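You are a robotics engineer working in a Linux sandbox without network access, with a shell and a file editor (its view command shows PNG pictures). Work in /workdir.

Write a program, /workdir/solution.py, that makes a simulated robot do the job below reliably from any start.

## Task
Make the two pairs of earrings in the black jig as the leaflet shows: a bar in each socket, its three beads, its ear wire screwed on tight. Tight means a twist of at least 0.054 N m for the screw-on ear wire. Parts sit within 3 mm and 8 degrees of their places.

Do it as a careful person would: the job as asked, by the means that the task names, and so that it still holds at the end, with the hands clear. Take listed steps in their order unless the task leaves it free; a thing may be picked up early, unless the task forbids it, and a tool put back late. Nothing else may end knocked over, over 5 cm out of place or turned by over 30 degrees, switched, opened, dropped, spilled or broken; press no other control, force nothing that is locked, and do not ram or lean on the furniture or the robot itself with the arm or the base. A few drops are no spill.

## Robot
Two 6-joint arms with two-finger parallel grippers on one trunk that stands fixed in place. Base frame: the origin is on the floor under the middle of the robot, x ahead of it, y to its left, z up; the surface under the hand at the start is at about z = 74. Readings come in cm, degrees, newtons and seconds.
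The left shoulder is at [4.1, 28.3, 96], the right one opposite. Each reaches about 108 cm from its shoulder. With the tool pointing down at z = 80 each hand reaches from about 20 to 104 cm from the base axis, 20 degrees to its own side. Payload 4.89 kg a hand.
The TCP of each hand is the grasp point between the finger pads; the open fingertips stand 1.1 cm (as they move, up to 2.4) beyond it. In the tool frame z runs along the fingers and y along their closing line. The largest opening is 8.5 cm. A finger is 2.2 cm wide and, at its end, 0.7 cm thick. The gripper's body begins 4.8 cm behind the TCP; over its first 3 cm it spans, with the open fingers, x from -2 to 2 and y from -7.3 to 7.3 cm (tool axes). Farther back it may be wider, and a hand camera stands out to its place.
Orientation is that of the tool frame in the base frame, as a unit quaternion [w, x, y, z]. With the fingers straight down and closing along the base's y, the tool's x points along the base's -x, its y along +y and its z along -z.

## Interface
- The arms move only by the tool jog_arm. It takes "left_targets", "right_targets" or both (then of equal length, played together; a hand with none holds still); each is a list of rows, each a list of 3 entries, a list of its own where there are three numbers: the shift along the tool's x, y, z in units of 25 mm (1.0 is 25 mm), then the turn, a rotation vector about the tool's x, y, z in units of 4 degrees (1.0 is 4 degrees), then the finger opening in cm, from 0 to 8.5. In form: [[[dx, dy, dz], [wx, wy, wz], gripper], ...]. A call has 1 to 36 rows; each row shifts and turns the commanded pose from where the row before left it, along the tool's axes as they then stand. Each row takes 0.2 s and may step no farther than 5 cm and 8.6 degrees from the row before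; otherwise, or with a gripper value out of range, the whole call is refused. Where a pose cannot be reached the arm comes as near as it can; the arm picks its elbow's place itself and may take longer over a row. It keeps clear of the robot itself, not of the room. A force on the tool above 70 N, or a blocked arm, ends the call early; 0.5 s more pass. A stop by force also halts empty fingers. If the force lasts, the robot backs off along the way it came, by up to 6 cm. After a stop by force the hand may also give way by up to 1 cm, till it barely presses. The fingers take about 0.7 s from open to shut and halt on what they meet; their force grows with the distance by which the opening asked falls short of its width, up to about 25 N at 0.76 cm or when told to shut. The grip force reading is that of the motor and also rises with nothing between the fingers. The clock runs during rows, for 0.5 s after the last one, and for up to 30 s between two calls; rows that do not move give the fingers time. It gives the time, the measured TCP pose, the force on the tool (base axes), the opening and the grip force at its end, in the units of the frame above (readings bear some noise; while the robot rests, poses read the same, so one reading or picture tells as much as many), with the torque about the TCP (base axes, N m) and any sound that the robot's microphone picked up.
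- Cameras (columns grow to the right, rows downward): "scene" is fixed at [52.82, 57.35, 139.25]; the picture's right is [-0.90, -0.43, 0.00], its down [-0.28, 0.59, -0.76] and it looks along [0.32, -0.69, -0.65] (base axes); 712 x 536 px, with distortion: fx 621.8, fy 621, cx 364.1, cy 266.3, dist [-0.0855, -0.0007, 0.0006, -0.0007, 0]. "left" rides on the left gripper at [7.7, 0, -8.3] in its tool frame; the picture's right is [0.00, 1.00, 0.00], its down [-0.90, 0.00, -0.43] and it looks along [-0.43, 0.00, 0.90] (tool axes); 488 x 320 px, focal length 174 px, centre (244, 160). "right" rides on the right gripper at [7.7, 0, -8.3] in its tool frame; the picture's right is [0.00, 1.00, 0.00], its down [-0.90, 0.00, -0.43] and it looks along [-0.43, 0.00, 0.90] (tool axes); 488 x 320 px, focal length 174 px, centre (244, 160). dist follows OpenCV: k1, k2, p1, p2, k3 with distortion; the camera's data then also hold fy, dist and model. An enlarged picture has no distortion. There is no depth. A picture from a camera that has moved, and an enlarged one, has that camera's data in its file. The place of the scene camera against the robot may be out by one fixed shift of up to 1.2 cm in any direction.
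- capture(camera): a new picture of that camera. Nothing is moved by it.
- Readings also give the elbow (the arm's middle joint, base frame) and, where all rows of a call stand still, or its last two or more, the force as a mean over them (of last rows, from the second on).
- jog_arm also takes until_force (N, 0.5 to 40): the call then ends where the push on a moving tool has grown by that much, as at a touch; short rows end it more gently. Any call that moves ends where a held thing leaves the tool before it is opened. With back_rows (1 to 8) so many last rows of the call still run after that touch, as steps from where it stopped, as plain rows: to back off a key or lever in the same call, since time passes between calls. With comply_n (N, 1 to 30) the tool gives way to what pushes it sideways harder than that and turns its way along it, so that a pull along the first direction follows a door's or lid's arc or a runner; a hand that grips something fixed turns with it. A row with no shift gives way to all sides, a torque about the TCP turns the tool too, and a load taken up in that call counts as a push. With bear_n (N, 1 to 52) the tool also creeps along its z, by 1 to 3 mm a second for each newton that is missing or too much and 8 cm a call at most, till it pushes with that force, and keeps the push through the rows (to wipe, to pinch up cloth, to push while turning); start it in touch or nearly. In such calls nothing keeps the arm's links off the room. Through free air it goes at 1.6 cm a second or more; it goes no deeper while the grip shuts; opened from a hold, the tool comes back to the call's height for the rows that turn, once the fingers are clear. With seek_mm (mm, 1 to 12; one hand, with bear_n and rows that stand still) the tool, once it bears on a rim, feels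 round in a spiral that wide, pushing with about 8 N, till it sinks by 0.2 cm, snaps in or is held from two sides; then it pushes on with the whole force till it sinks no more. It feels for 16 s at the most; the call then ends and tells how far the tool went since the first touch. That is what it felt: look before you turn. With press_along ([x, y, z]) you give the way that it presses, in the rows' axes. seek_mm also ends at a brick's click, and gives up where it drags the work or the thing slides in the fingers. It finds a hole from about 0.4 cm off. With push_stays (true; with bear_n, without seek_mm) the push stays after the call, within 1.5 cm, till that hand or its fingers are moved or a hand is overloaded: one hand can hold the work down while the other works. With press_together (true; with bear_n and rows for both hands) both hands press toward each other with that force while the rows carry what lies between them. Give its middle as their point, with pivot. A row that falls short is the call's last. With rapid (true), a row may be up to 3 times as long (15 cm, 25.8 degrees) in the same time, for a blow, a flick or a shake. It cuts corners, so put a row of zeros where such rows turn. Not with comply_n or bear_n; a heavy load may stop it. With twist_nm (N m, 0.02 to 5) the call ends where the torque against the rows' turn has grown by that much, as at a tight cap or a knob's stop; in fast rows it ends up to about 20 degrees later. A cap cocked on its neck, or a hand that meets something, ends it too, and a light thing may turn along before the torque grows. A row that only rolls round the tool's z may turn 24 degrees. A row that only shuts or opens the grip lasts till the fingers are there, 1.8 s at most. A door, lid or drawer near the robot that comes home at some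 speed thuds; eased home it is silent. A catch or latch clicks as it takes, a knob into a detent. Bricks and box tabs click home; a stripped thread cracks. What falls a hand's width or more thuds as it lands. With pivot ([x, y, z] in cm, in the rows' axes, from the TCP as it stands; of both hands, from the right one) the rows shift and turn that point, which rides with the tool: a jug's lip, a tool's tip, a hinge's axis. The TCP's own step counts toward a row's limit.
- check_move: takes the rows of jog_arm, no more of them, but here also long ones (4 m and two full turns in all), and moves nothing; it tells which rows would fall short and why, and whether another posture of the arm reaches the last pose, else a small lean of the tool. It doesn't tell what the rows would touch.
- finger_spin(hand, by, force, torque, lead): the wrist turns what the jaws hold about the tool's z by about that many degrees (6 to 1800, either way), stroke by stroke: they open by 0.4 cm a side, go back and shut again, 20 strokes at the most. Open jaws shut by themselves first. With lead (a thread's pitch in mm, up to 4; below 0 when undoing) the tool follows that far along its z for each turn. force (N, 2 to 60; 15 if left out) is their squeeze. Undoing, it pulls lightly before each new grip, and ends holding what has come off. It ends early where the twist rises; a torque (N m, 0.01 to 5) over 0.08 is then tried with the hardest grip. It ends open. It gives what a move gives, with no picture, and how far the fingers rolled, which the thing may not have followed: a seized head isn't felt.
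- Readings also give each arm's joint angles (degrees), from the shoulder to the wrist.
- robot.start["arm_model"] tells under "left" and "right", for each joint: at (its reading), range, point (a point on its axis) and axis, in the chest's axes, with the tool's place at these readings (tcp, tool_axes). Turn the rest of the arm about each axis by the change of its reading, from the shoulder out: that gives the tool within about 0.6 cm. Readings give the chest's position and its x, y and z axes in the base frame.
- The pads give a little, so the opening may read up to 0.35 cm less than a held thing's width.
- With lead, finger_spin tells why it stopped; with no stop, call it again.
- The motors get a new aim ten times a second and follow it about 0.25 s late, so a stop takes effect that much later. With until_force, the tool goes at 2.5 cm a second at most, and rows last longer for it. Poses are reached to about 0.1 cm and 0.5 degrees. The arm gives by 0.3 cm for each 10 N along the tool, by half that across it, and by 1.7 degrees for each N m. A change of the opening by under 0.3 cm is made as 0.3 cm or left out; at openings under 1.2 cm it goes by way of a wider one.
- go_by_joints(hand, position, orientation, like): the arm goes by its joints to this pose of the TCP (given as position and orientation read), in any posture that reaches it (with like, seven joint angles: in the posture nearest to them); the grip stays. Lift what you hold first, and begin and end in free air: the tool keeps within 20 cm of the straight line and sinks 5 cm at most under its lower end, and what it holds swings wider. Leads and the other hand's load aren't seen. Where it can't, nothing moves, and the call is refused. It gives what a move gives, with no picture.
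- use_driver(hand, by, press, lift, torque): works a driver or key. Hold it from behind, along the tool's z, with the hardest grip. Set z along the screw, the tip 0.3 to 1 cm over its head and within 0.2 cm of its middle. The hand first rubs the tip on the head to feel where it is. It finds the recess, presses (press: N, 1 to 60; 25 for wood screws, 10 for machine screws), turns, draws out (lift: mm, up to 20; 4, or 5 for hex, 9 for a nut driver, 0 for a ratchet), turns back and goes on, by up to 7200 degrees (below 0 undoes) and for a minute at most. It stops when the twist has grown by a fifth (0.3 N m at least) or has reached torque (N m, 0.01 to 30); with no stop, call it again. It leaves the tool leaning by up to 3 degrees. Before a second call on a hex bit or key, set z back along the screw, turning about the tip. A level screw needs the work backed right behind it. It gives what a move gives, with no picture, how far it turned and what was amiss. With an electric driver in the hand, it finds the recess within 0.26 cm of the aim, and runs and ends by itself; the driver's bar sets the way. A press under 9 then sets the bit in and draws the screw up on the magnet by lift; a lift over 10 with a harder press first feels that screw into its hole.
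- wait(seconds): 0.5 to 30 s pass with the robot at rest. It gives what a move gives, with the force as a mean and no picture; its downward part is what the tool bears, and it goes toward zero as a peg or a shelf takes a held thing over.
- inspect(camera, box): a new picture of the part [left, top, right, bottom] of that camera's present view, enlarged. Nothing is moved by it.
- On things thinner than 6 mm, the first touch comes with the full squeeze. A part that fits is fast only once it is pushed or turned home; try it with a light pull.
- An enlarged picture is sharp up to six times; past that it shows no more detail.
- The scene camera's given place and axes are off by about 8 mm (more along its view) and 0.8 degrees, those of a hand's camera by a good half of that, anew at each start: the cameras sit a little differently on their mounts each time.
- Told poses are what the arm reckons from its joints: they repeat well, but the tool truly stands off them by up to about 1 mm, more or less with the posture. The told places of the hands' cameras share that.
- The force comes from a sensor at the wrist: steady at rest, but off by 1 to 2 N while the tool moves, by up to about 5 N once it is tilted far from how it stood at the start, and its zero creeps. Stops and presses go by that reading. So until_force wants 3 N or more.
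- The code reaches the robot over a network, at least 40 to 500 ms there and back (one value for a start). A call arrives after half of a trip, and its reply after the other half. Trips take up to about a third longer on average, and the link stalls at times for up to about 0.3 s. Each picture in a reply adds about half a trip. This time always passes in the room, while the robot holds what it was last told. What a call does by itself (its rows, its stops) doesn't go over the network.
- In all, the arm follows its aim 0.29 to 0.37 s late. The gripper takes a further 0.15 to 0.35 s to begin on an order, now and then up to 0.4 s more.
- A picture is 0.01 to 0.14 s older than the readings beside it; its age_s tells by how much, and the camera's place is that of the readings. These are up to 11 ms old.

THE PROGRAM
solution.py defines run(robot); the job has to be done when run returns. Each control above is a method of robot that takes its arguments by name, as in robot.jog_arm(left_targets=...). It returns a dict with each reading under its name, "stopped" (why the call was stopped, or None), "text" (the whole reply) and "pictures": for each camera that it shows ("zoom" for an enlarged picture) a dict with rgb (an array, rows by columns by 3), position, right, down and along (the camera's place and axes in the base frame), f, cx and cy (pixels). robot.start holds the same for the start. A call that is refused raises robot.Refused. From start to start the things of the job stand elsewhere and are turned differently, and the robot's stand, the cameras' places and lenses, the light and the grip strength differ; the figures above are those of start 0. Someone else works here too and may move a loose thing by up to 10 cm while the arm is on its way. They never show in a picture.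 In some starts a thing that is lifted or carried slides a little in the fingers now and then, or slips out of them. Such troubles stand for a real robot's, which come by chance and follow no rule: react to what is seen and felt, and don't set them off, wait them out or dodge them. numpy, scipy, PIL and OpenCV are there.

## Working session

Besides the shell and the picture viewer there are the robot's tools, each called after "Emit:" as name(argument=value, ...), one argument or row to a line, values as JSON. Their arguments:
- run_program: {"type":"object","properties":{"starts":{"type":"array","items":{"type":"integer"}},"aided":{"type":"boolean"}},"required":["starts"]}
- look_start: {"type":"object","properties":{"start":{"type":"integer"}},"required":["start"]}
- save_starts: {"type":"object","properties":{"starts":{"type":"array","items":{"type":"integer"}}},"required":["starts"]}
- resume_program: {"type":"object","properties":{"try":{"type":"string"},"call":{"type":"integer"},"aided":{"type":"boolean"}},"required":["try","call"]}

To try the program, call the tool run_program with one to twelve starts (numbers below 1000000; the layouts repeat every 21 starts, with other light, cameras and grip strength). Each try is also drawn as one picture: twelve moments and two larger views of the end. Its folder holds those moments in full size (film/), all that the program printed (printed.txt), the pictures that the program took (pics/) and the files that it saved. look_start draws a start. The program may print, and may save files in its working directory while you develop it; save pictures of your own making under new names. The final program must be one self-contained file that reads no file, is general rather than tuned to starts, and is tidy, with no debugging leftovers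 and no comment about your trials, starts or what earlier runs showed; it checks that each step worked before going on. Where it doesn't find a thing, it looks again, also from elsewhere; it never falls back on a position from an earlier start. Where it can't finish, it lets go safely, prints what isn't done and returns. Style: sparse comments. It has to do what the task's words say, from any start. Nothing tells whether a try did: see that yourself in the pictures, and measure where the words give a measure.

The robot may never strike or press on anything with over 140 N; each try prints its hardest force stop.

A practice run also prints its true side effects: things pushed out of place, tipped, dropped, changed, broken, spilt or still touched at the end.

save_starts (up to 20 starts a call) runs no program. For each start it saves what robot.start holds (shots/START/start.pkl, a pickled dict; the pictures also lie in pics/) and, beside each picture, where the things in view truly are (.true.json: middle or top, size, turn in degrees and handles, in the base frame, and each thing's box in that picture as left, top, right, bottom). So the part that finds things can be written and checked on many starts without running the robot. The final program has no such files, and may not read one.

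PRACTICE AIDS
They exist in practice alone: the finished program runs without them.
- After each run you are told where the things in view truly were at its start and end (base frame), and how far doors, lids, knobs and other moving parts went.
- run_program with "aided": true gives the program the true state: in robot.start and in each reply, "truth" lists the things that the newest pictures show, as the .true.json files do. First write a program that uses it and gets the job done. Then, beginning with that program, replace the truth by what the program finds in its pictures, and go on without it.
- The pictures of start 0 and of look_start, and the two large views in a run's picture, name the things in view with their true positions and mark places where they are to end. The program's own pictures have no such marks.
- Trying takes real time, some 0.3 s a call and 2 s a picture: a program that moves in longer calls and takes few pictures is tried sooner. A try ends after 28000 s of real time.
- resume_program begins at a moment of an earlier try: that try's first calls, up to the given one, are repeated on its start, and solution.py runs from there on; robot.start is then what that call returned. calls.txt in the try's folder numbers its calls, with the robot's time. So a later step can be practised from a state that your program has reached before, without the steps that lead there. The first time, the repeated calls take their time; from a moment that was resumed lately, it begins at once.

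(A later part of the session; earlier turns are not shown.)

```bash
cd /workdir; cat src/a_base.py src/b_arm.py
```

```text
"""Makes two pairs of bead earrings in their jig. Lengths are in cm, angles in degrees."""
from copy import deepcopy
from dataclasses import dataclass, replace
from itertools import product

import cv2
import numpy as np
from scipy.linalg import block_diag
from scipy.ndimage import maximum_filter, median_filter
from scipy.optimize import least_squares
from scipy.spatial import ConvexHull
from scipy.spatial.distance import cdist
from scipy.spatial.transform import Rotation

UP = np.array([0., 0., 1.])
CAMERA = np.array([7.7, 0., -8.3])
FINGERTIP = 2.38
LEAST_BEND = 10
TABLE_HEIGHT = 74.

# All work is done in the jig's frame: origin amid the sockets, level with their rings, stripes at -x, pink at +y.
TABLE, TRAY, RIM, JIG_TOP = -2.48, -1.68, -1.15, -.4
JIG_HALF = (3, 9.8)
TRAY_FRONT, TRAY_BACK, TRAY_SIDE = -17.5, 11.5, 27
TABLE_FRONT, BACK_WALL, SIDE_WALL = -24, 57.5, -66
SOCKETS = (6.6, 2.2, -2.2, -6.6)
HOLDERS = [(5.5, y) for y in (18.1, 13.5, -13.5, -18.1)]
PEGS = [(x, side * y) for x in (.5, -4.5, -9.5) for y in (13.5, 18.1, 22.7) for side in (1, -1) if x > -9 or y < 20]
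BAR_TIP = 5.12
HUES = dict(pink=338, purple=273, teal=166)
TIGHT = .08  # N m, with a margin over the .054 that is asked
FREE_STROKES = 11  # half turns that an ear wire runs freely on its thread

# The leaflet's steps: what goes to each socket, and the height of its centre there.
STEPS = ((('bar',) * 4, .07), (('pink', 'pink', 'purple', 'purple'), 1.42), (('rondelle',) * 4, 2.62),
         (('pink', 'pink', 'teal', 'teal'), 3.82), (('wire',) * 4, 5.24))


class Trouble(Exception):
    """Something went wrong that another try may mend."""


def turn(vector):
    return Rotation.from_rotvec(np.asarray(vector, float), degrees=True).as_matrix()


def heading(yaw):
    a = np.radians(yaw)
    return np.stack([np.cos(a), np.sin(a), 0 * a], -1)


def bearing(vector):
    return np.degrees(np.arctan2(vector[1], vector[0]))


def wrap(angle, period=360):
    return (angle + period / 2) % period - period / 2


def norm(vector):
    return np.linalg.norm(vector, axis=-1)


def unit(vector):
    return vector / np.maximum(norm(vector), 1e-9)[..., None]


def angle(a, b):
    return np.degrees(np.arccos(np.clip(a @ b, -1, 1)))


def apart(a, b):
    return norm((np.asarray(a) - b)[..., :2])


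class Pose:
    """A hand's pose: the TCP, its yaw, and the horizontal way that the fingers lean (length: degrees)."""

    def __init__(self, p, yaw, lean=(0, 0, 0)):
        self.p, self.yaw, self.lean = np.array(p, float), float(yaw), np.array(lean, float)
        self.R = turn(np.cross(self.lean, UP)) @ turn([0, 0, yaw]) @ np.diag([-1., 1., -1.])

    @classmethod
    def holding(cls, point, in_tool, yaw, lean=(0, 0, 0)):
        pose = cls(point, yaw, lean)
        pose.p -= pose.R @ in_tool
        return pose

    def moved(self, by):
        return Pose(self.p + by, self.yaw, self.lean)

    def at_height(self, z):
        return self.moved(UP * (z - self.p[2]))

    def toward(self, other, s):
        return Pose(self.p + s * (other.p - self.p), self.yaw + s * (other.yaw - self.yaw),
                    self.lean + s * (other.lean - self.lean))


class Frame:
    def __init__(self, origin=(0, 0, 0), yaw=0):
        self.origin, self.yaw, self.R = np.array(origin, float), yaw, turn([0, 0, yaw])

    def place(self, points):
        return np.asarray(points, float) @ self.R.T + self.origin

    def local(self, points):
        return (np.asarray(points, float) - self.origin) @ self.R


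class View:
    """A picture with its camera; fix corrects the camera's mount (a turn and a shift in its own axes)."""

    def __init__(self, picture, frame=Frame(), fix=np.zeros(6)):
        self.rgb = np.asarray(picture['rgb'])
        self.f, self.centre = picture['f'], np.array([picture['cx'], picture['cy']]) - .5
        u, _, vt = np.linalg.svd(np.array([picture[k] for k in ('right', 'down', 'along')], float).T)
        self.told = frame.local(picture['position']), frame.R.T @ u @ vt
        self.image = cv2.GaussianBlur(self.rgb.astype(np.float32), (0, 0), .9)
        self.clear = np.ones(self.rgb.shape[:2], np.uint8)
        self.correct(fix)

    def correct(self, fix):
        p, R = self.told
        self.p, self.R = p + R @ fix[3:], R @ turn(fix[:3])
        return self

    def pixel(self, points):
        d = (points - self.p) @ self.R
        return d[..., :2] / np.maximum(d[..., 2:], .01) * self.f + self.centre

    def on_level(self, pixels, z):
        d = (np.asarray(pixels) - self.centre) / self.f
        d = np.concatenate([d, np.ones_like(d[..., :1])], -1) @ self.R.T
        return self.p + d * (z - self.p[2]) / d[..., 2:]

    def shows(self, pixels, border=3):
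        return ((pixels > border) & (pixels < np.array(self.rgb.shape[1::-1]) - 1 - border)).all(-1)

    def scale(self, point):
        return self.f / ((point - self.p) @ self.R[:, 2])

    def across(self, point):
        """Two directions at right angles to the line of sight."""
        ray = unit(point - self.p)
        right = unit(np.cross(self.R[:, 1], ray))
        return np.array([right, np.cross(ray, right)])

    def hide(self, points, margin):
        if not len(points):
            return
        outline = cv2.convexHull(self.pixel(points).clip(-3000, 3000).astype(np.int32))
        cv2.fillConvexPoly(self.clear, outline, 0)
        cv2.polylines(self.clear, [outline], True, 0, 2 * margin + 1)

    def hide_part(self, part, margin):
        """Hides its body and what stands up from that, but not the space beside them."""
        points, heights = part.points(), part.kind.shape.points[:, 2]
        for piece in (points[heights < .8], points[heights > .6]):
            self.hide(piece, margin)


def sample(image, pixels):
    flat = np.clip(pixels, -9, 9999).astype(np.float32).reshape(-1, 2)
    padded = np.resize(flat, (-(-len(flat) // 512), 512, 2))
    found = cv2.remap(image, padded, None, cv2.INTER_LINEAR, borderMode=cv2.BORDER_REPLICATE)
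    return found.reshape(-1, *image.shape[2:])[:len(flat)].reshape(*pixels.shape[:-1], *image.shape[2:])


def blur(image, sigma):
    return cv2.GaussianBlur(image.astype(np.float32), (0, 0), sigma)


def hand_boxes(opening):
    """The hand as boxes (low corner, high corner) in the half of the tool frame with y above 0."""
    g = opening / 2
    return np.array([[(-1.1, g, -1.4), (1.1, g + .7, FINGERTIP)], [(-1.1, g, -1.4), (1.1, g + 1.3, 1.5)],
                     [(-1.4, g, -2), (1.4, g + 2.1, -.9)], [(-2, 0, -4), (2, g + 3.2, -1.8)],
                     [(-2, 0, -5.5), (2, g / 2 + 5, -4)], [(-3.8, 0, -8), (3.8, 6.9, -5.5)],
                     [(-4.6, 0, -22), (4.6, 4.6, -8)], [(4, 0, -12), (9.5, 2.5, -7.6)]])


def corners(box):
    return np.array(list(product(*box.T)))


class Arm:
    """One arm, with its poses and pictures in the jig's frame as this arm sees it."""

    def __init__(self, robot, name, jig):
        self.robot, self.name = robot, name
        model, chest = robot.start['arm_model'][name], np.array(robot.start['chest position'])
        joints, across = np.array(model['point']) + chest, unit(np.array(model['axis'][1]))
        tcp, along = np.array(model['tcp']) + chest, np.array(model['tool_axes'][2])
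        self.hand_length = (tcp - joints[5]) @ along
        wrist = tcp - self.hand_length * along
        self.upper, self.fore, self.link = (norm(np.cross(d, across)) for d in (
            joints[3] - joints[1], joints[4] - joints[3], wrist - joints[4]))
        self.offset = (wrist - joints[0]) @ across
        self.base = jig.local(joints[0])
        self.home = Pose(jig.local(joints[0] * [1, .85, 1] + [42, 0, 8]), -jig.yaw)
        self.jig, self.fix, self.grip, self.load = jig, np.zeros(6), 3, None
        self.read(robot.start)

    def read(self, reply):
        self.reply = reply
        w, x, y, z = reply[self.name + '_orientation']
        self.p = self.jig.local(reply[self.name + '_position'])
        self.R = self.jig.R.T @ Rotation.from_quat([x, y, z, w]).as_matrix()
        self.opening, self.squeeze = reply[self.name + '_opening'], reply[self.name + '_grip_force']
        self.force = np.array(reply[self.name + '_wrist_force']) @ self.jig.R
        self.twist = reply[self.name + '_moment'][2]
        along = self.R[:, 2]
        lean = unit(along * [1, 1, 0]) * np.degrees(np.arctan2(norm(along[:2]), -along[2]))
        self.pose = self.solve(Pose(self.p, bearing(-turn(np.cross(UP, lean)) @ self.R[:, 0]), lean))[0]

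    def adopt(self, found):
        self.jig = Frame(self.jig.place(found.origin), self.jig.yaw + found.yaw)
        self.base, self.home = found.local(self.base), Pose(found.local(self.home.p), -self.jig.yaw)
        self.read(self.reply)

    def solve(self, pose):
        """The pose with its yaw wound into the last joint's range, that joint, the elbow's bend and the arm's line."""
        wrist = pose.p - self.hand_length * pose.R[:, 2]
        swing = bearing(wrist - self.base) - np.degrees(np.arcsin(self.offset / max(apart(wrist, self.base), 20)))
        swing = wrap(swing + self.jig.yaw) - self.jig.yaw
        out, across = heading(swing), heading(swing + 90)
        link = unit(np.cross(pose.R[:, 2], across))
        roll = np.degrees(np.arctan2(-link @ pose.R[:, 1], -link @ pose.R[:, 0]))
        knuckle = wrist - self.link * link
        r, h = (knuckle - self.base) @ out, knuckle[2] - self.base[2]
        bend = np.arccos(np.clip((r * r + h * h - self.upper ** 2 - self.fore ** 2) / (2 * self.upper * self.fore), -1, 1))
        lift = np.arctan2(h, r) + np.arctan2(self.fore * np.sin(bend), self.upper + self.fore * np.cos(bend))
        elbow = self.base + self.upper * (np.cos(lift) * out + np.sin(lift) * UP)
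        bends = wrist, knuckle, knuckle - self.offset * across, elbow
        line = np.vstack([np.linspace(a, b, count) for a, b, count in zip(bends, bends[1:], (2, 3, 7))])
        return Pose(pose.p, swing + roll + wrap(pose.yaw - swing - roll), pose.lean), roll, np.degrees(bend), line

    def reaches(self, pose, least_bend=14, most_roll=172):
        _, roll, bend, _ = self.solve(pose)
        return least_bend < bend < 148 and abs(roll) < most_roll

    def outward(self, point):
        return unit((point - self.base) * [1, 1, 0])

    def within_reach(self, pose):
        """A pose in free air, drawn toward the shoulder as far as it takes to reach it."""
        for step in np.arange(0, 15, .5):
            drawn = pose.moved(-step * self.outward(pose.p))
            if self.reaches(drawn, 10):
                return drawn
        return pose

    def jog(self, rows, **options):
        """Plays rows of (shift, turn, opening); tells whether they ran without a stop."""
        rows = [[[float(x) / 2.5 for x in d], [float(x) / 4 for x in w], float(g)] for d, w, g in rows]
        for first in range(0, len(rows), 36):
            self.read(self.robot.jog_arm(**{self.name + '_targets': rows[first:first + 36]}, **options))
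            if self.reply['stopped']:
                return False
        return True

    def still(self, count=1):
        return [((0, 0, 0), (0, 0, 0), self.grip)] * count

    def go(self, *poses, settle=0, brisk=False):
        rows, start, p, R = [], self.pose, self.p, self.R
        pace, turning = (6, 15) if brisk else (3.6, 7.6)
        for goal in poses:
            swing = np.hypot(goal.yaw - start.yaw, norm(goal.lean - start.lean))
            count = int(max(norm(goal.p - start.p) / pace, swing / turning)) + 1
            for k in range(count):
                pose = start.toward(goal, (k + 1) / count)
                rows.append((R.T @ (pose.p - p), Rotation.from_matrix(R.T @ pose.R).as_rotvec(True), self.grip))
                p, R = pose.p, pose.R
            rows += self.still(settle if goal is poses[-1] else 1)
            start = goal
        if not self.jog(rows, rapid=brisk):
            raise Trouble('the hand was stopped on its way')

    def shift(self, by, step=2., **options):
        count = int(norm(by) / step) + 1
        return self.jog([(self.R.T @ by / count, (0, 0, 0), self.grip)] * count, **options)

    def trim(self, point):
        """The arm moves in whole millimetres; this takes the nearest one."""
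        for _ in range(2):
            error = self.jig.R @ (point - self.p)
            if abs(error[:2]).max() < .065 and abs(error[2]) < .09:
                break
            self.shift(np.round(error, 1) @ self.jig.R)

    def feel(self, by, force=4, step=.15):
        """Moves till a touch; tells whether there was one."""
        return not self.shift(np.asarray(by, float), step, until_force=force)

        self.grip = opening
        self.jog(self.still())

    def inspect(self, point, span):
        """An enlarged picture, span wide at the point."""
        x, y, z = self.R.T @ (point - self.p) - CAMERA
        depth = max(.903 * z - .43 * x, 1)
        width = int(np.clip(174.5 * span / depth, 82, 480))
        size = np.array([width, round(width * 320 / 488)])
        middle = np.array([244, 160]) + 174.5 / depth * np.array([y, -.903 * x - .43 * z])
        corner = np.clip(np.round(middle - size / 2), 0, [488, 320] - size)
        reply = self.robot.inspect(camera=self.name, box=[int(v) for v in (*corner, *(corner + size))])
        view = View(reply['pictures']['zoom'], self.jig, self.fix)
        for box, side in product(hand_boxes(self.opening)[:3], (1, -1)):
            view.hide(corners(box) * [1, side, 1] @ self.R.T + self.p, 2)
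        return view
```

```bash
cd /workdir; cat src/c_jig.py src/d_shapes.py src/e_fit.py
```

```text
def search_jig(view):
    """Looks for a pink and a teal stripe on a dark bar; gives a score and the jig."""
    cell, z = .25, TABLE_HEIGHT + 2.1
    x, y = np.meshgrid(np.arange(35, 125, cell), np.arange(-60, 60, cell), indexing='ij')
    grid = np.stack([x, y, 0 * x + z], -1)
    pixels = view.pixel(grid)
    seen = view.shows(pixels)
    image = sample(view.image, pixels)
    r, g, b = np.moveaxis(image / (image.max(-1, keepdims=True) + 25), -1, 0)
    pink, teal = (blur(np.clip(tint, 0, .25) * seen, .8)
                  for tint in (np.minimum(r - g, 2 * (b - g) + .15), np.minimum(g - r, 2 * (b - r))))
    light = blur(np.log(image.mean(-1) + 20), 1.5)

    def at(field, yaw, *spots):
        shifts = Frame(yaw=yaw).place([(*s, 0) for s in spots]) / cell
        return np.array([cv2.warpAffine(field, np.float32([[1, 0, -dy], [0, 1, -dx]]), field.shape[::-1])
                         for dx, dy, _ in shifts])

    best = (0, None)
    for yaw in range(-180, 180, 5):
        stripes = [at(f, yaw, *[(-2.05, s * t) for t in (1.4, 3.4, 5.4, 7.4)]).mean(0)
                   - at(f, yaw, (-4.2, s * 4.4), (0, s * 4.4), (-2.05, -s * 4.4)).max(0) for f, s in ((pink, 1), (teal, -1))]
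        dark = (at(light, yaw, (5.5, 6), (5.5, -6), (-6, 6), (-6, -6)).mean(0)
                - at(light, yaw, (1.7, 0), (1.7, 4.4), (1.7, -4.4), (1.7, 8), (1.7, -8)).mean(0))
        score = np.sqrt(np.maximum(stripes[0], 0) * np.maximum(stripes[1], 0)) * np.clip(dark * 2 + .2, 0, 1)
        i = np.unravel_index(score.argmax(), score.shape)
        if score[i] > best[0]:
            best = (score[i], Frame(grid[i] + .36 * UP, yaw))
    return best


def jig_edges():
    """Points on the rims of the rings and stripes, their tangents, and the colour that falls off outward."""
    a = np.arange(0, 360, 10.)
    edges = [(1.054 * heading(a) + [0, y, 0], heading(a + 90), (1, 0, 0)) for y in SOCKETS]
    for y0, y1, colour in ((.8, 8, (1, 0, 0)), (-8, -.8, (0, 1, 0))):
        corners = np.array([[-2.49, y0, -.36], [-1.6, y0, -.36], [-1.6, y1, -.36], [-2.49, y1, -.36]])
        for a, b, count in zip(corners, np.roll(corners, -1, 0), (4, 16, 4, 16)):
            edges.append((np.linspace(a, b, count + 2)[1:-1], np.tile(unit(b - a), (count, 1)), colour))
    return (np.vstack([e[0] for e in edges]), np.vstack([e[1] for e in edges]),
            np.vstack([np.tile(e[2], (len(e[0]), 1)) for e in edges]).astype(np.float32))


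def snap(profiles, offsets, reach):
    """The place and height of each profile's best peak near its middle."""
    k = np.clip(np.argmax(profiles * np.exp(-.5 * (offsets / reach) ** 2), 1), 1, len(offsets) - 2)
    a, b, c = (profiles[np.arange(len(k)), k + d] for d in (-1, 0, 1))
    return offsets[k] + np.clip(.5 * (a - c) / np.minimum(a - 2 * b + c, -1e-6), -1, 1) * (offsets[1] - offsets[0]), b


def fit_jig(views, fix, free_mount):
    """Fits the jig, and the camera's mount too if free; gives both and the share of edges that agree."""
    points, tangents, colours = jig_edges()
    x = np.r_[np.zeros(4), fix]
    slack = np.r_[.1, .1, 1 if free_mount else 30, .01, np.full(6, 1 if free_mount else 1e3)]
    prior = x.copy()
    for stage, reach in enumerate((4, 4, 3, 2, 2)):
        now, found = Frame(x[:3], x[3]), []
        for view in views:
            u = view.correct(x[4:]).pixel(now.place(points))
            n = unit(view.pixel(now.place(points + .01 * tangents)) - u)[:, ::-1] * [-1, 1]
            m = np.flatnonzero(view.shows(u, 6))
            u, n = u[m], n[m]

            def fall(at):
                return ((sample(view.image, at - .5 * n) - sample(view.image, at + .5 * n)) * colours[m]).sum(-1)

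            if stage == 0:
                steps = np.arange(-1.8, 1.8, .07) if free_mount else np.arange(-6, 6, .13)
                shifted = view.pixel(points[m] + np.array(list(product(steps, steps, [0])))[:, None])
                u = shifted[np.sqrt(np.maximum(fall(shifted), 0)).sum(1).argmax()]
            offsets = np.arange(-reach - .5, reach + .6, .5)
            d, height = snap(fall(u + offsets[:, None, None] * n).T, offsets, reach)
            good = height > 2.5
            found.append((m[good], (u + d[:, None] * n)[good], n[good], len(m)))

        def misfit(x):
            placed = Frame(x[:3], x[3]).place(points)
            return np.concatenate([((view.correct(x[4:]).pixel(placed[m]) - u) * n).sum(1)
                                   for view, (m, u, n, _) in zip(views, found)] + [(x - prior) * slack])

        x = least_squares(misfit, x, loss='soft_l1', f_scale=.5).x
    agree = (abs(misfit(x)[:-10]) < 1).sum() / max(sum(f[3] for f in found), 50)
    return Frame(x[:3], x[3]), x[4:], agree


def ring(radius, z, sides=24, phase=0):
    return radius * heading(phase + np.arange(sides) * 360 / sides) + z * UP


def loop(radius, z, sides=16, facing=UP):
    points = ring(radius, z, sides)
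    return np.vstack([points, points[:1]]), facing, 0


def chain(a, b, radius, spacing):
    """Balls (x, y, z, radius) along a line."""
    points = np.linspace(a, b, int(norm(np.subtract(a, b)) / spacing) + 2)
    return np.c_[points, np.full(len(points), radius)]


def attitudes(tilts, yaws, spins):
    return list(Rotation.from_euler('ZYZ', list(product(yaws, tilts, spins)), degrees=True).as_matrix())


class Shape:
    """A part's edges: the outlines and creases of convex bodies, and lines (points, side they show from, offset)."""

    def __init__(self, bodies, lines=(), crease=16):
        edges = [(a, b, np.array([side, side]), True, offset) for line, side, offset in lines for a, b in zip(line, line[1:])]
        for body in map(np.vstack, bodies):
            hull = ConvexHull(body)
            for i, beside in enumerate(hull.neighbors):
                for j in beside[beside > i]:
                    normals = hull.equations[[i, j], :3]
                    if angle(*normals) > 1:
                        edges.append((*body[np.intersect1d(*hull.simplices[[i, j]])], normals, angle(*normals) > crease, 0))
        rows = []
        for a, b, *rest in edges:
            count = max(round(norm(b - a) / .13), 1)
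            rows += [(a + (k + .5) / count * (b - a), (b - a) / count, *rest) for k in range(count)]
        self.points, self.steps, self.normals, self.sharp, self.offsets = map(np.array, zip(*rows))

    def height(self, R):
        """How far its centre is above the floor that it rests on."""
        return -(self.points @ R[2]).min()

    def seen(self, view, centre, R):
        """The edges in view: their points, pixels, normals in the picture and lengths."""
        facing = self.normals @ (R.T @ (view.p - centre)) >= (self.normals * self.points[:, None]).sum(-1)
        shown = facing.any(1) & (self.sharp | ~facing.all(1))
        points = self.points[shown] @ R.T + centre
        pixels = view.pixel(points)
        steps = view.pixel(points + self.steps[shown] @ R.T) - pixels
        normals, scale = unit(steps)[:, ::-1] * [-1, 1], view.scale(centre)
        return points, pixels + scale * self.offsets[shown, None] * normals, normals, norm(steps) / scale


@dataclass(eq=False)
class Kind:
    shape: Shape
    balls: np.ndarray
    lying: list
    propped: list
    width: float
    spins: range
    grips: range
    either_way: bool
    sure: float

    @property
    def standing(self):
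        return attitudes([0], [0], self.spins)


HOOK = np.array([(x, 0, z) for x, z in [(0, 1.27), *((.475 - .475 * c, 2.04 + .475 * s) for c, s, _ in heading(
    np.arange(0, 181, 18))), (.89, 1.37), (.95, 1.11), (1.12, .88)]])
BEAD = Kind(
    Shape([[ring(r, s * z, 8, phase) for r, z, phase in ((.8, .235, 0), (.61, .52, 22.5), (.37, .79, 0)) for s in (1, -1)]],
          [loop(.19, s * .79, 8, s * UP) for s in (1, -1)], crease=5),
    np.array([(0, 0, 0, .82)]), attitudes([25, 45, 57, 70, 90], range(0, 360, 8), [0, 22.5]),
    attitudes(range(6, 91, 12), range(0, 360, 12), [0, 15, 30]),
    width=1.5, spins=range(0, 45, 6), grips=range(22, 360, 45), either_way=True, sure=.55)
RONDELLE = Kind(
    Shape([[ring(.61, .38), ring(.61, -.38)]], [loop(r, s * z, 16, s * UP) for r, z in ((.255, .39), (.165, .31)) for s in (1, -1)]),
    np.array([(0, 0, 0, .66)]), attitudes([25, 45, 90], range(0, 360, 15), [0]), attitudes(range(6, 91, 12), range(0, 360, 15), [0]),
    width=1.2, spins=range(1), grips=range(0, 360, 15), either_way=True, sure=.77)
WIRE = Kind(
    Shape([[ring(.6, -.45), ring(.6, .44), ring(.13, .745)]], [(HOOK, np.zeros(3), side * .03) for side in (1, -1)]),
    np.vstack([(0, 0, 0, .72), np.c_[HOOK, np.full(len(HOOK), .08)], (0, 0, 1.65, .08), (.92, 0, 1.7, .08)]),
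    [R for tilts, spins in (([66, 78, 90, 100], [80, -80]), ([90], [55, -55, *range(120, 241, 30)]), ([72], [0, 28, -28]))
     for R in attitudes(tilts, range(0, 360, 6), spins)],
    attitudes(range(15, 136, 12), range(0, 360, 8), range(0, 360, 40)),
    width=1.2, spins=range(0, 360, 10), grips=range(0, 360, 180), either_way=False, sure=.63)
BAR = Kind(
    Shape([[ring(.55, -.55, 6), ring(.7, -.42, 6), ring(.7, .38, 6), ring(.45, .55, 6)], [ring(.105, .55), ring(.105, 5.05)]]),
    np.vstack([(0, 0, 0, .85), chain((0, 0, 1), (0, 0, 5), .12, .3)]),
    attitudes([90, 97], range(0, 360, 4), [0, 30]) + attitudes([12, 24], range(0, 360, 15), [0, 20, 40]),
    attitudes(range(32, 125, 7), range(0, 360, 4), [0, 30]),
    width=.2, spins=range(0, 60, 10), grips=range(0, 360, 15), either_way=False, sure=.62)
# How far a part may be from where it is thought to be, along x, y and z.
ON_FLOOR, PROPPED = np.diag([9, 9, .06]), np.diag([9, 9, .3])
IN_PLACE, LIFTED, IN_FINGERS = np.diag([.12, .12, .06]), np.diag([.02, .02, .5]), np.diag([.045, .1, .13])
SOCKET = Shape([], [loop(1.055, 0, 36), loop(.75, 0, 6)])
KINDS = dict(bar=BAR, bead=BEAD, pink=BEAD, purple=BEAD, teal=BEAD, rondelle=RONDELLE, wire=WIRE)


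@dataclass(eq=False)
class Part:
    """A part, in the jig's frame or, while it is held, in the tool's. Till it is seen from close, its turn is a guess."""
    name: str
    centre: np.ndarray
    R: np.ndarray
    seen: bool = False

    @property
    def kind(self):
        return KINDS[self.name]

    def balls(self):
        return np.c_[self.kind.balls[:, :3] @ self.R.T + self.centre, self.kind.balls[:, 3]]

    def points(self):
        return self.kind.shape.points @ self.R.T + self.centre

    def into(self, pose):
        return Part(self.name, pose.R.T @ (self.centre - pose.p), pose.R.T @ self.R)

    def out_of(self, pose):
        return Part(self.name, pose.R @ self.centre + pose.p, pose.R @ self.R)


def edge_field(view, point, width):
    """Each pixel's edge direction as a doubled angle, evened out in strength and spread over width."""
    image = np.log(view.image + 25)
    gx, gy = (cv2.Sobel(image, -1, *axis, scale=1 / 8) for axis in ((1, 0), (0, 1)))
    xx, yy, xy = ((a * b).sum(-1) * view.clear for a, b in ((gx, gx), (gy, gy), (gx, gy)))
    field = np.dstack([xx - yy, 2 * xy]) / (.6 * blur(xx + yy, 2.5) + .4 * (xx + yy) + 1.5e-4)[..., None]
    field[[0, -1]] = field[:, [0, -1]] = 0
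    return blur(field, max(width * view.scale(point), .6))


def edge_strength(field, pixels, normals):
    along = sample(field, pixels)
    return along[..., 0] * (normals[:, 0] ** 2 - normals[:, 1] ** 2) + along[..., 1] * 2 * normals[:, 0] * normals[:, 1]


def scan(shape, view, field, centre, R, shifts):
    """The mean edge strength at the best of the shifted places, and that place."""
    _, pixels, normals, lengths = shape.seen(view, centre, R)
    places = centre + shifts @ view.across(centre)
    scores = edge_strength(field, pixels + (view.pixel(places) - view.pixel(centre))[:, None], normals) @ lengths
    return scores.max() / lengths.sum(), places[scores.argmax()]


def settle(shape, views, fields, centres, R, floor, stiffness):
    """Draws the shape onto the edges, with one turn for all views and a place for each."""
    centres, size = np.array(centres), 3 + 2 * len(views)
    for reach in (.1, .08, .06, .045, .035, .03):
        rows, pulls = [block_diag(stiffness, .3 * np.eye(size - 3))], [np.zeros(size)]
        for k, (view, field) in enumerate(zip(views, fields)):
            if floor is not None:
                centres[k] = view.on_level(view.pixel(centres[k]), floor + shape.height(R))
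            points, pixels, normals, lengths = shape.seen(view, centres[k], R)
            offsets = np.linspace(-2, 2, 17) * reach
            probes = pixels + view.scale(centres[k]) * offsets[:, None, None] * normals
            off, strength = snap(edge_strength(field, probes, normals).T, offsets, reach)
            weight = np.sqrt(lengths / (1 + (2 * off / reach) ** 2)) * strength.clip(0, 1)
            push = np.c_[normals, -(normals * (pixels - view.centre)).sum(1) / view.f] @ view.R.T
            row = np.zeros((len(points), size))
            row[:, :3], row[:, 3 + 2 * k:5 + 2 * k] = np.cross(points - centres[k], push), push @ view.across(centres[k]).T
            rows.append(row * weight[:, None])
            pulls.append(off * weight)
        step = np.linalg.lstsq(np.vstack(rows), np.concatenate(pulls), rcond=None)[0]
        R = turn(np.degrees(step[:3])) @ R
        centres += [shift @ view.across(centre) for view, centre, shift in zip(views, centres, step[3:].reshape(-1, 2))]
    shares = []
    for view, field, centre in zip(views, fields, centres):
        _, pixels, normals, lengths = shape.seen(view, centre, R)
        in_sight = sample(view.clear, pixels) * view.shows(pixels, 0) * lengths
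        shares.append(np.clip(edge_strength(field, pixels, normals) / .4, -1, 1) @ in_sight / max(in_sight.sum(), .6 * lengths.sum()))
    return np.mean(shares), centres, R


def disc(radius):
    steps = np.linspace(-radius, radius, 2 * int(radius / .09) + 3)
    return np.array([point for point in product(steps, steps) if norm(point) < 1.05 * radius])


def fit_shape(shape, views, near, radius, turns, slack, floor, stiffness):
    """Finds the shape within radius of near; gives a score, its centre and its turn.

    What the views leave open is taken from near and the floor, which may be out by the columns of slack."""
    coarse, fine = ([edge_field(view, near, width) for view in views] for width in (.05, .015))
    wide, narrow = disc(radius), disc(.17)

    def resting(R):
        return near if floor is None else np.r_[near[:2], floor + shape.height(R)]

    found = sorted(((*scan(shape, views[0], coarse[0], resting(R), R, wide), R) for R in turns), key=lambda f: -f[0])
    better = []
    for _, centre, R in found[:60]:
        if floor is not None:
            centre = views[0].on_level(views[0].pixel(centre), resting(R)[2])
        scores, centres = zip(*(scan(shape, view, field, centre, R, narrow) for view, field in zip(views, coarse)))
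        better.append((np.mean(scores), centres, R))
    fits = []
    for _, centres, R in sorted(better, key=lambda f: -f[0])[:8]:
        score, centres, R = settle(shape, views, fine, centres, R, floor, stiffness)
        rows = [view.across(centre) / .02 for view, centre in zip(views, centres)] + [np.linalg.inv(slack)]
        pulls = [row @ centre for row, centre in zip(rows, [*centres, resting(R)])]
        centre = np.linalg.lstsq(np.vstack(rows), np.concatenate(pulls), rcond=None)[0]
        discord = max(norm(view.across(own) @ (centre - own)) for view, own in zip(views, centres)) * (len(views) > 1)
        fits.append((score - 2 * max(discord - .08, 0), centre, R))
    return max(fits, key=lambda f: f[0])


def fit_part(kind, views, near, radius, slack, floor, expected, others, margin):
    """Fits a part with the expected tilt, unless one of the other turns suits the pictures better by the margin."""
    axis = expected[0][:, 2]
    found = fit_shape(kind.shape, views, near, radius, expected, slack, floor, 8 * np.eye(3) - 7.85 * np.outer(axis, axis))
    if others:
        other = fit_shape(kind.shape, views, near, radius, others, slack, floor, .15 * np.eye(3))
        if other[0] > found[0] + margin:
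            return other
    return found


def on_jig(point, margin=0):
    return (abs(point[..., :2]) - margin < JIG_HALF).all(-1)


def floor_at(point):
    x, y = point[..., 0], point[..., 1]
    return np.select([on_jig(point), (x > TRAY_FRONT) & (x < TRAY_BACK) & (abs(y) < TRAY_SIDE)], [JIG_TOP, TRAY], TABLE)


def spots(view, middle, half, least):
    """Where something small stands out from the floor near middle, the plainest first."""
    x, y = np.meshgrid(*(m + np.arange(-h - 2, h + 2, .1) for m, h in zip(middle, half)), indexing='ij')
    grid = np.stack([x, y, 0 * x], -1)
    grid[..., 2] = floor_at(grid) + .6
    pixels = view.pixel(grid)
    image = sample(view.image, pixels)
    grounds = [median_filter(image, size, mode='mirror') for size in ((41, 1, 1), (1, 41, 1))]
    odd = np.min([abs(image - ground).sum(-1) / (ground.sum(-1) + 60) for ground in grounds], 0)
    size = blur(np.clip(odd / .15, 0, 1) ** 2 * sample(view.clear, pixels) * view.shows(pixels), 3.5)
    peaks = (size == maximum_filter(size, 9)) & (size > least) & (abs(grid[..., :2] - middle[:2]) < half).all(-1)
    return grid[peaks][np.argsort(-size[peaks])]


def colour_at(view, point):
    """The colour of the bead at the point; None if there is no bead."""
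    mean = sample(view.image, view.pixel(point + disc(.45) @ view.across(point))).mean(0)
    hue, saturation, _ = cv2.cvtColor(mean[None, None], cv2.COLOR_RGB2HSV)[0, 0]
    return next((name for name in HUES if abs(wrap(hue - HUES[name])) < 30 and saturation > .24), None)
```

```bash
cd /workdir; cat src/f_bench.py src/g_find.py
```

```text
def rims(inset, z):
    """Points along the tray's four sides."""
    front, back, side = TRAY_FRONT + inset, TRAY_BACK - inset, TRAY_SIDE - inset
    ends = [(front, -side, z), (front, side, z), (back, side, z), (back, -side, z)]
    return [np.linspace(a, b, 150) for a, b in zip(ends, np.roll(ends, 1, 0))]


def on_leaflet(across, up):
    return np.stack(np.broadcast_arrays(.52 * up, across, .854 * up), -1)


def leaflet_balls(foot=Frame((13.5, 0, TABLE)), half=29.5):
    """The leaflet and its stand; by default, all the room that they may take."""
    rows = [on_leaflet([-half, half], up) * [1, 1, raised] for up in np.arange(0, 31, 1.5) for raised in (0, 1)]
    return np.vstack([chain(*foot.place(row), 1, 1.5) for row in rows])


def furniture():
    """The tray's rim, pegs and holders and the jig, as balls."""
    balls = [np.c_[rim, np.full(len(rim), .35)] for rim in rims(.3, RIM - .3)]
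    balls += [chain((*peg, TRAY + .2), (*peg, TRAY + .5), .12, 1) for peg in PEGS]
    balls += [np.c_[ring(.87, TRAY + .14, 20) + (*place, 0), np.full(20, .13)] for place in HOLDERS]
    balls += [chain((x, -9.4, JIG_TOP - .4), (x, 9.4, JIG_TOP - .4), .4, .7) for x in np.linspace(-2.6, 2.6, 6)]
    balls += [np.c_[ring(.85, -.2, 12) + (0, y, 0), np.full(12, .22)] for y in SOCKETS]
    return np.vstack(balls)


def gap(pose, opening, balls, load=None):
    """How near the hand, or the part in it, comes to any of the balls."""
    local = (balls[:, :3] - pose.p) @ pose.R
    near = norm(local - [0, 0, -8]) < 18 + balls[:, 3]
    local, boxes = local[near], hand_boxes(opening)[:, :, None]
    folded = np.c_[local[:, 0], abs(local[:, 1]), local[:, 2]]
    gaps = norm(np.maximum(np.maximum(boxes[:, 0] - folded, folded - boxes[:, 1]), 0))
    if load:
        held = load.balls()[:, None]
        gaps = np.vstack([gaps, norm(local - held[..., :3]) - held[..., 3]])
    return np.min(gaps - balls[near, 3], initial=9)


class Bench:
    """The arms, the parts, and the ways that the hands can take among them."""

    def __init__(self, arms):
        self.arms, self.fixed, self.leaflet = arms, furniture(), leaflet_balls()
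        self.loose = [Part('bar', np.array([*place, TRAY + .55]), np.eye(3)) for place in HOLDERS]
        self.stacks, self.tight, self.in_doubt = [[] for _ in SOCKETS], set(), False

    def parts(self):
        return self.loose + sum(self.stacks, [])

    def other(self, arm):
        return self.arms[arm is self.arms[0]]

    def nearest_arm(self, point):
        return min(self.arms, key=lambda arm: apart(point, arm.base))

    def balls(self, without=()):
        return np.vstack([self.fixed, self.leaflet] + [part.balls() for part in self.parts() if part not in without])

    def elbow_room(self, arm, pose):
        """The room between an arm's links and the table, the walls and the leaflet."""
        line = arm.solve(pose)[3]
        x, y, z = line.T
        return min(z.min() - TABLE - 1, BACK_WALL - x.max(), y.min() - SIDE_WALL, cdist(line, self.leaflet[:, :3]).min()) - 7

    def allows(self, arm, pose):
        """Whether the arm reaches the pose, with its links and its camera clear."""
        camera = pose.p + pose.R @ CAMERA
        return arm.reaches(pose, LEAST_BEND, 170) and camera[2] > floor_at(camera) + 2 and self.elbow_room(arm, pose) > 2

    def travel(self, arm, goal):
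        """Goes up, across and down, as low as is clear; out of a tight place it first steps aside."""
        other = self.other(arm)
        balls = np.vstack([self.balls(), chain(other.p - 6 * other.R[:, 2], other.p - 22 * other.R[:, 2], 5, 3)])
        start, goal, opening = arm.pose, arm.solve(goal)[0], max(arm.grip, arm.opening)

        def clear(a, b, margin):
            count = int(max(norm(b.p - a.p), abs(b.yaw - a.yaw) / 8)) + 2
            way = (a.toward(b, s) for s in np.linspace(0, 1, count))
            return all(gap(pose, opening, balls, arm.load) > margin and arm.reaches(pose, 2)
                       and self.elbow_room(arm, pose) > elbow_margin for pose in way)

        leaving, arriving = (min(gap(pose, opening, balls, arm.load) - .1, 1) for pose in (start, goal))
        elbow_margin = min(self.elbow_room(arm, start), self.elbow_room(arm, goal), 2) - .8
        for first in (start, *map(start.moved, [-3 * start.R[:, 2], *ring(2.5, .5, 8)])):
            for rise in (0, 1.5, 3, 5, 7, 9, 12, 15, 18, 22, 26) if first is start or clear(start, first, leaving) else ():
                level = min(start.p[2], goal.p[2]) + rise
                a, b = (arm.within_reach(pose.at_height(level)) if level > pose.p[2] else pose for pose in (first, goal))
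                if clear(a, b, 1.2) and (a is first or clear(first, a, leaving)) and (b is goal or clear(b, goal, arriving)):
                    stops = [pose for pose in dict.fromkeys((first, a, b)) if pose not in (start, goal)]
                    return arm.go(*stops, goal, settle=1, brisk=not arm.load)
        raise Trouble('the hand has no clear way')

    def park(self, arm):
        if norm(arm.p - arm.home.p) > 1:
            self.travel(arm, arm.home)

    def look(self, arm, point, span, distance, yaw, tilt=0, aside=12):
        """A picture of the point from a free pose, in which it lies so many degrees aside of the fingers' way."""
        balls = self.balls()
        for back, extra in product(range(0, 13, 3), range(0, 50, 4)):
            in_tool = CAMERA + (distance + back) * turn([0, -aside, 0]) @ UP
            pose = Pose.holding(point, in_tool, yaw, tilt * heading(yaw) + extra * arm.outward(point))
            if arm.reaches(pose):
                if self.allows(arm, pose) and gap(pose, arm.grip, balls) > 1.5:
                    self.park(self.other(arm))
                    self.travel(arm, pose)
                    return arm.inspect(point, span)
                distance += .7
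        return None


def find_jig(robot):
    """The jig in the base frame, to a centimetre or two."""
    for camera in ('scene', 'left', 'right', 'scene'):
        score, jig = search_jig(View(robot.capture(camera=camera)['pictures'][camera]))
        if score > .14:
            return jig
    raise Trouble('the jig was not found')


def locate_jig(bench, arm):
    for swing in (0, 40, -40):
        view = bench.look(arm, np.zeros(3), 34, 27, bearing(-arm.base) + swing, 8)
        if view:
            found, _, agree = fit_jig([view], arm.fix, False)
            if agree > .6:
                return arm.adopt(found)
    raise Trouble('the jig was not recognised from close')


def locate_leaflet(bench):
    """Finds the white sheet by its foot and sides."""
    point = np.array([16, 0, TABLE])
    view = bench.look(bench.nearest_arm(point), point, 80, 34, 0, 20, 15)
    if view is None:
        return
    across, up = np.linspace(-20, 20, 20), np.linspace(1, 12, 10)
    outside, inside = (np.vstack([on_leaflet(across, inset), on_leaflet(21 - inset, up), on_leaflet(inset - 21, up)])
                       for inset in (-.5, .4))

    def contrast(foot):
        paper, table = sample(view.image[..., 2], view.pixel(foot.place([inside, outside])))
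        return np.mean(np.clip(np.log((paper + 10) / (table + 10)) / .3, -1, 1))

    places = product(np.arange(13, 21, .4), np.arange(-12, 12, .4), np.arange(-14, 14, 1.4))
    foot = max((Frame((x, y, TABLE), yaw) for x, y, yaw in places), key=contrast)
    note('leaflet', foot.origin, foot.yaw, round(contrast(foot), 2), foot=(foot.origin, foot.yaw))  #DBG
    bench.leaflet = leaflet_balls(foot, 21) if contrast(foot) > .6 else leaflet_balls()


def relocate(bench):
    """Finds the jig anew, in case it was pushed."""
    for arm in bench.arms:
        bench.park(arm)
    jig = find_jig(arm.robot)
    for arm in bench.arms:
        found = Frame(arm.jig.local(jig.origin) * [1, 1, 0], wrap(jig.yaw - arm.jig.yaw))
        if norm(found.origin) > 3.5 or abs(found.yaw) > 9:
            arm.adopt(found)
    for arm in bench.arms:
        locate_jig(bench, arm)
    locate_leaflet(bench)


def calibrate(bench, arm):
    """Learns how the hand's camera sits on its mount, from views of the jig all round."""
    for _ in range(3):
        locate_jig(bench, arm)
        views = []
        for distance, swing, tilt in ((19, 45, 0), (23, 95, 5), (20, 20, 35), (17, 0, 15), (20, -45, 15), (23, -95, 5), (24, 0, 0)):
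            views.append(bench.look(arm, np.zeros(3), 21, distance, bearing(-arm.base) + swing, tilt))
        found, fix, agree = fit_jig([view for view in views if view], arm.fix, True)
        if agree > .8 and sum(map(bool, views)) >= 4:
            arm.fix = fix
            arm.adopt(found)
            note('cal', arm.name, arm.jig.origin, round(arm.jig.yaw, 2), fix, round(agree, 2), origin=arm.jig.origin, yaw=arm.jig.yaw, fix=fix)  #DBG
            return
    raise Trouble('the hand camera could not be calibrated')


def upright(R):
    return turn([0, 0, bearing(R[:, 0])])


def identify(name, views, near, propped=False):
    """A score and the part, if such a one lay there: on the floor, or propped up on something."""
    kind, radius = KINDS[name], .8 if name == 'bead' else 1.4
    if kind is BAR:
        views = deepcopy(views)
        for view, rim in product(views, map(np.vstack, zip(rims(0, TABLE), rims(.3, RIM), rims(.6, TRAY)))):
            view.hide(rim[apart(rim, near) < 8], 5)
    fits = [fit_shape(kind.shape, views, np.r_[near[:2], floor + .7], radius, kind.propped, PROPPED, None, .15 * np.eye(3)) if propped
            else fit_part(kind, views, near, radius, ON_FLOOR, floor, kind.standing, kind.lying, .09)
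            for floor in set(floor_at(near + ring(.8, 0, 4)))]
    score, centre, R = max(fits, key=lambda found: found[0])
    note('  ex', name, round(score, 2), centre, round(angle(R[:, 2], UP)), propped * 'propped', quiet=True)  #DBG
    if kind is BEAD:
        name = colour_at(views[0], centre) or name
    if min(apart(HOLDERS, centre[:2])) < 1.1:
        score -= {WIRE: .07, RONDELLE: .14}.get(kind, 0)  # an empty holder looks much like them
    return score * (name != 'bead'), Part(name, centre, R @ turn([180 * (kind.either_way and R[2, 2] < 0), 0, 0]), True)


def examine(bench, near, guess=None):
    """Looks from above and aslant; gives the loose part that lies there, or None."""
    arm = bench.nearest_arm(near)
    ahead, suspects = bearing(arm.outward(near)), {'bead' if name in HUES else name for name in (guess, *missing(bench)) if name}
    silver = sorted(suspects - {'bead'} | {'rondelle', 'wire'}, key=lambda name: (name != guess, name not in suspects, name))
    distance = 20 if 'bar' in missing(bench) else 17  # a lost bar may be standing there
    for yaw in (ahead + np.clip(arm.pose.yaw - ahead, -50, 50), ahead + 90, ahead - 90):
        views = [bench.look(arm, near, 6 if guess in HUES else 11, distance, yaw, 0, aside) for aside in (3, 28)]
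        views, found = [view for view in views if view], []
        if not views:
            continue
        for view, part in product(views, sum(bench.stacks, [])):
            view.hide_part(part, 2)
        names = sorted(suspects) if on_jig(near) else ['bead'] if colour_at(views[0], near) else silver
        for name, propped in [(name, False) for name in names] + [(name, True) for name in names if name in suspects]:
            if propped and all(score < .6 * part.kind.sure for score, part in found):
                break
            score, part = identify(name, views, near, propped)
            if all(apart(part.centre, (0, y, 0)) > .8 for y, stack in zip(SOCKETS, bench.stacks) if stack or part.kind is not BAR):
                if score > part.kind.sure + .03 * propped:
                    return part
                found.append((score, part))
        score, part = max((item for item in found if {item[1].name} == suspects), key=lambda item: item[0], default=(0, None))
        if score > .68:
            return part
        if all(score < .75 * part.kind.sure for score, part in found):
            break
    return None


def missing(bench):
    wanted = [name for names, _ in STEPS for name in names]
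    for part in bench.parts():
        if part.name in wanted:
            wanted.remove(part.name)
    return wanted


def register(bench, part):
    if part:
        bench.loose = [other for other in bench.loose if apart(part.centre, other.centre) > .7] + [part]


def sweep(bench, cells, yaw, near, thorough):
    """Looks down on one cell after another and lists what lies there, till no part is missing."""
    empty = [] if thorough else [(*place, TRAY + .6, .9) for place in HOLDERS]
    for cell in (np.array([*cell, TRAY]) for cell in cells if missing(bench)):
        view = bench.look(bench.nearest_arm(cell), cell, 40 if yaw else 32, 25, yaw, 0, 10)
        if view is None:
            continue
        for part in bench.parts():
            if part not in bench.loose or part.kind is BAR:
                view.hide_part(part, 5)
        view.hide(bench.leaflet[:, :3], 8)
        for y in SOCKETS:
            view.hide(np.vstack([ring(1.1, 0), ring(1.1, JIG_TOP)]) + (0, y, 0), 2)
        faint = yaw or near is not None and apart(cell, near) < 12  # a fallen part may mirror the tray
        for place in spots(view, cell, (7.5, 10.3), .1 if faint else .27):
            known = np.vstack([(0, 0, 99, 0), *empty] + [part.balls() for part in bench.loose])
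            fixture = on_jig(place, .5) and near is None or place[0] < TABLE_FRONT
            if fixture or (norm(known[:, :3] - place) - known[:, 3]).min() < .6:
                continue
            colour = colour_at(view, place)
            if colour and not on_jig(place, .5):
                part = Part(colour, place + .2 * UP, np.eye(3))
            else:
                wanted = {*missing(bench)} if thorough or on_jig(place, .5) else {*missing(bench)} - {*HUES}
                part = examine(bench, place) if wanted else None
            note('spot', place[:2], colour, part and part.name, quiet=True)  #DBG
            if part is None:
                empty.append((*place, .9 * (min(apart(HOLDERS, place[:2])) < 1.1)))
            elif all(apart(part.centre, other.centre) > .7 for other in bench.loose):
                bench.loose.append(part)


def survey(bench, near=None, thorough=False):
    """Searches the tray and the table round it from near outward; if thorough, farther and from other sides too."""
    inner = [(x, y) for k, y in enumerate((-28, -9.3, 9.3, 28)) for x in (6, -6, -19)[::(-1) ** k]]
    outer = [(x, y) for x, y in product((18, 6, -6, -19), (42, 28, 9.3, -9.3, -28, -42)) if (x, y) not in inner]
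    cells = inner if near is None else [near[:2], *sorted(inner + outer, key=lambda cell: apart(near[:2], cell) + 8 * (cell in outer))]
    for cells, yaw in [(cells, 0), (inner, 150), (inner, -70)] if thorough else [(cells[:13], 0)]:
        sweep(bench, cells, yaw, near, thorough)
```

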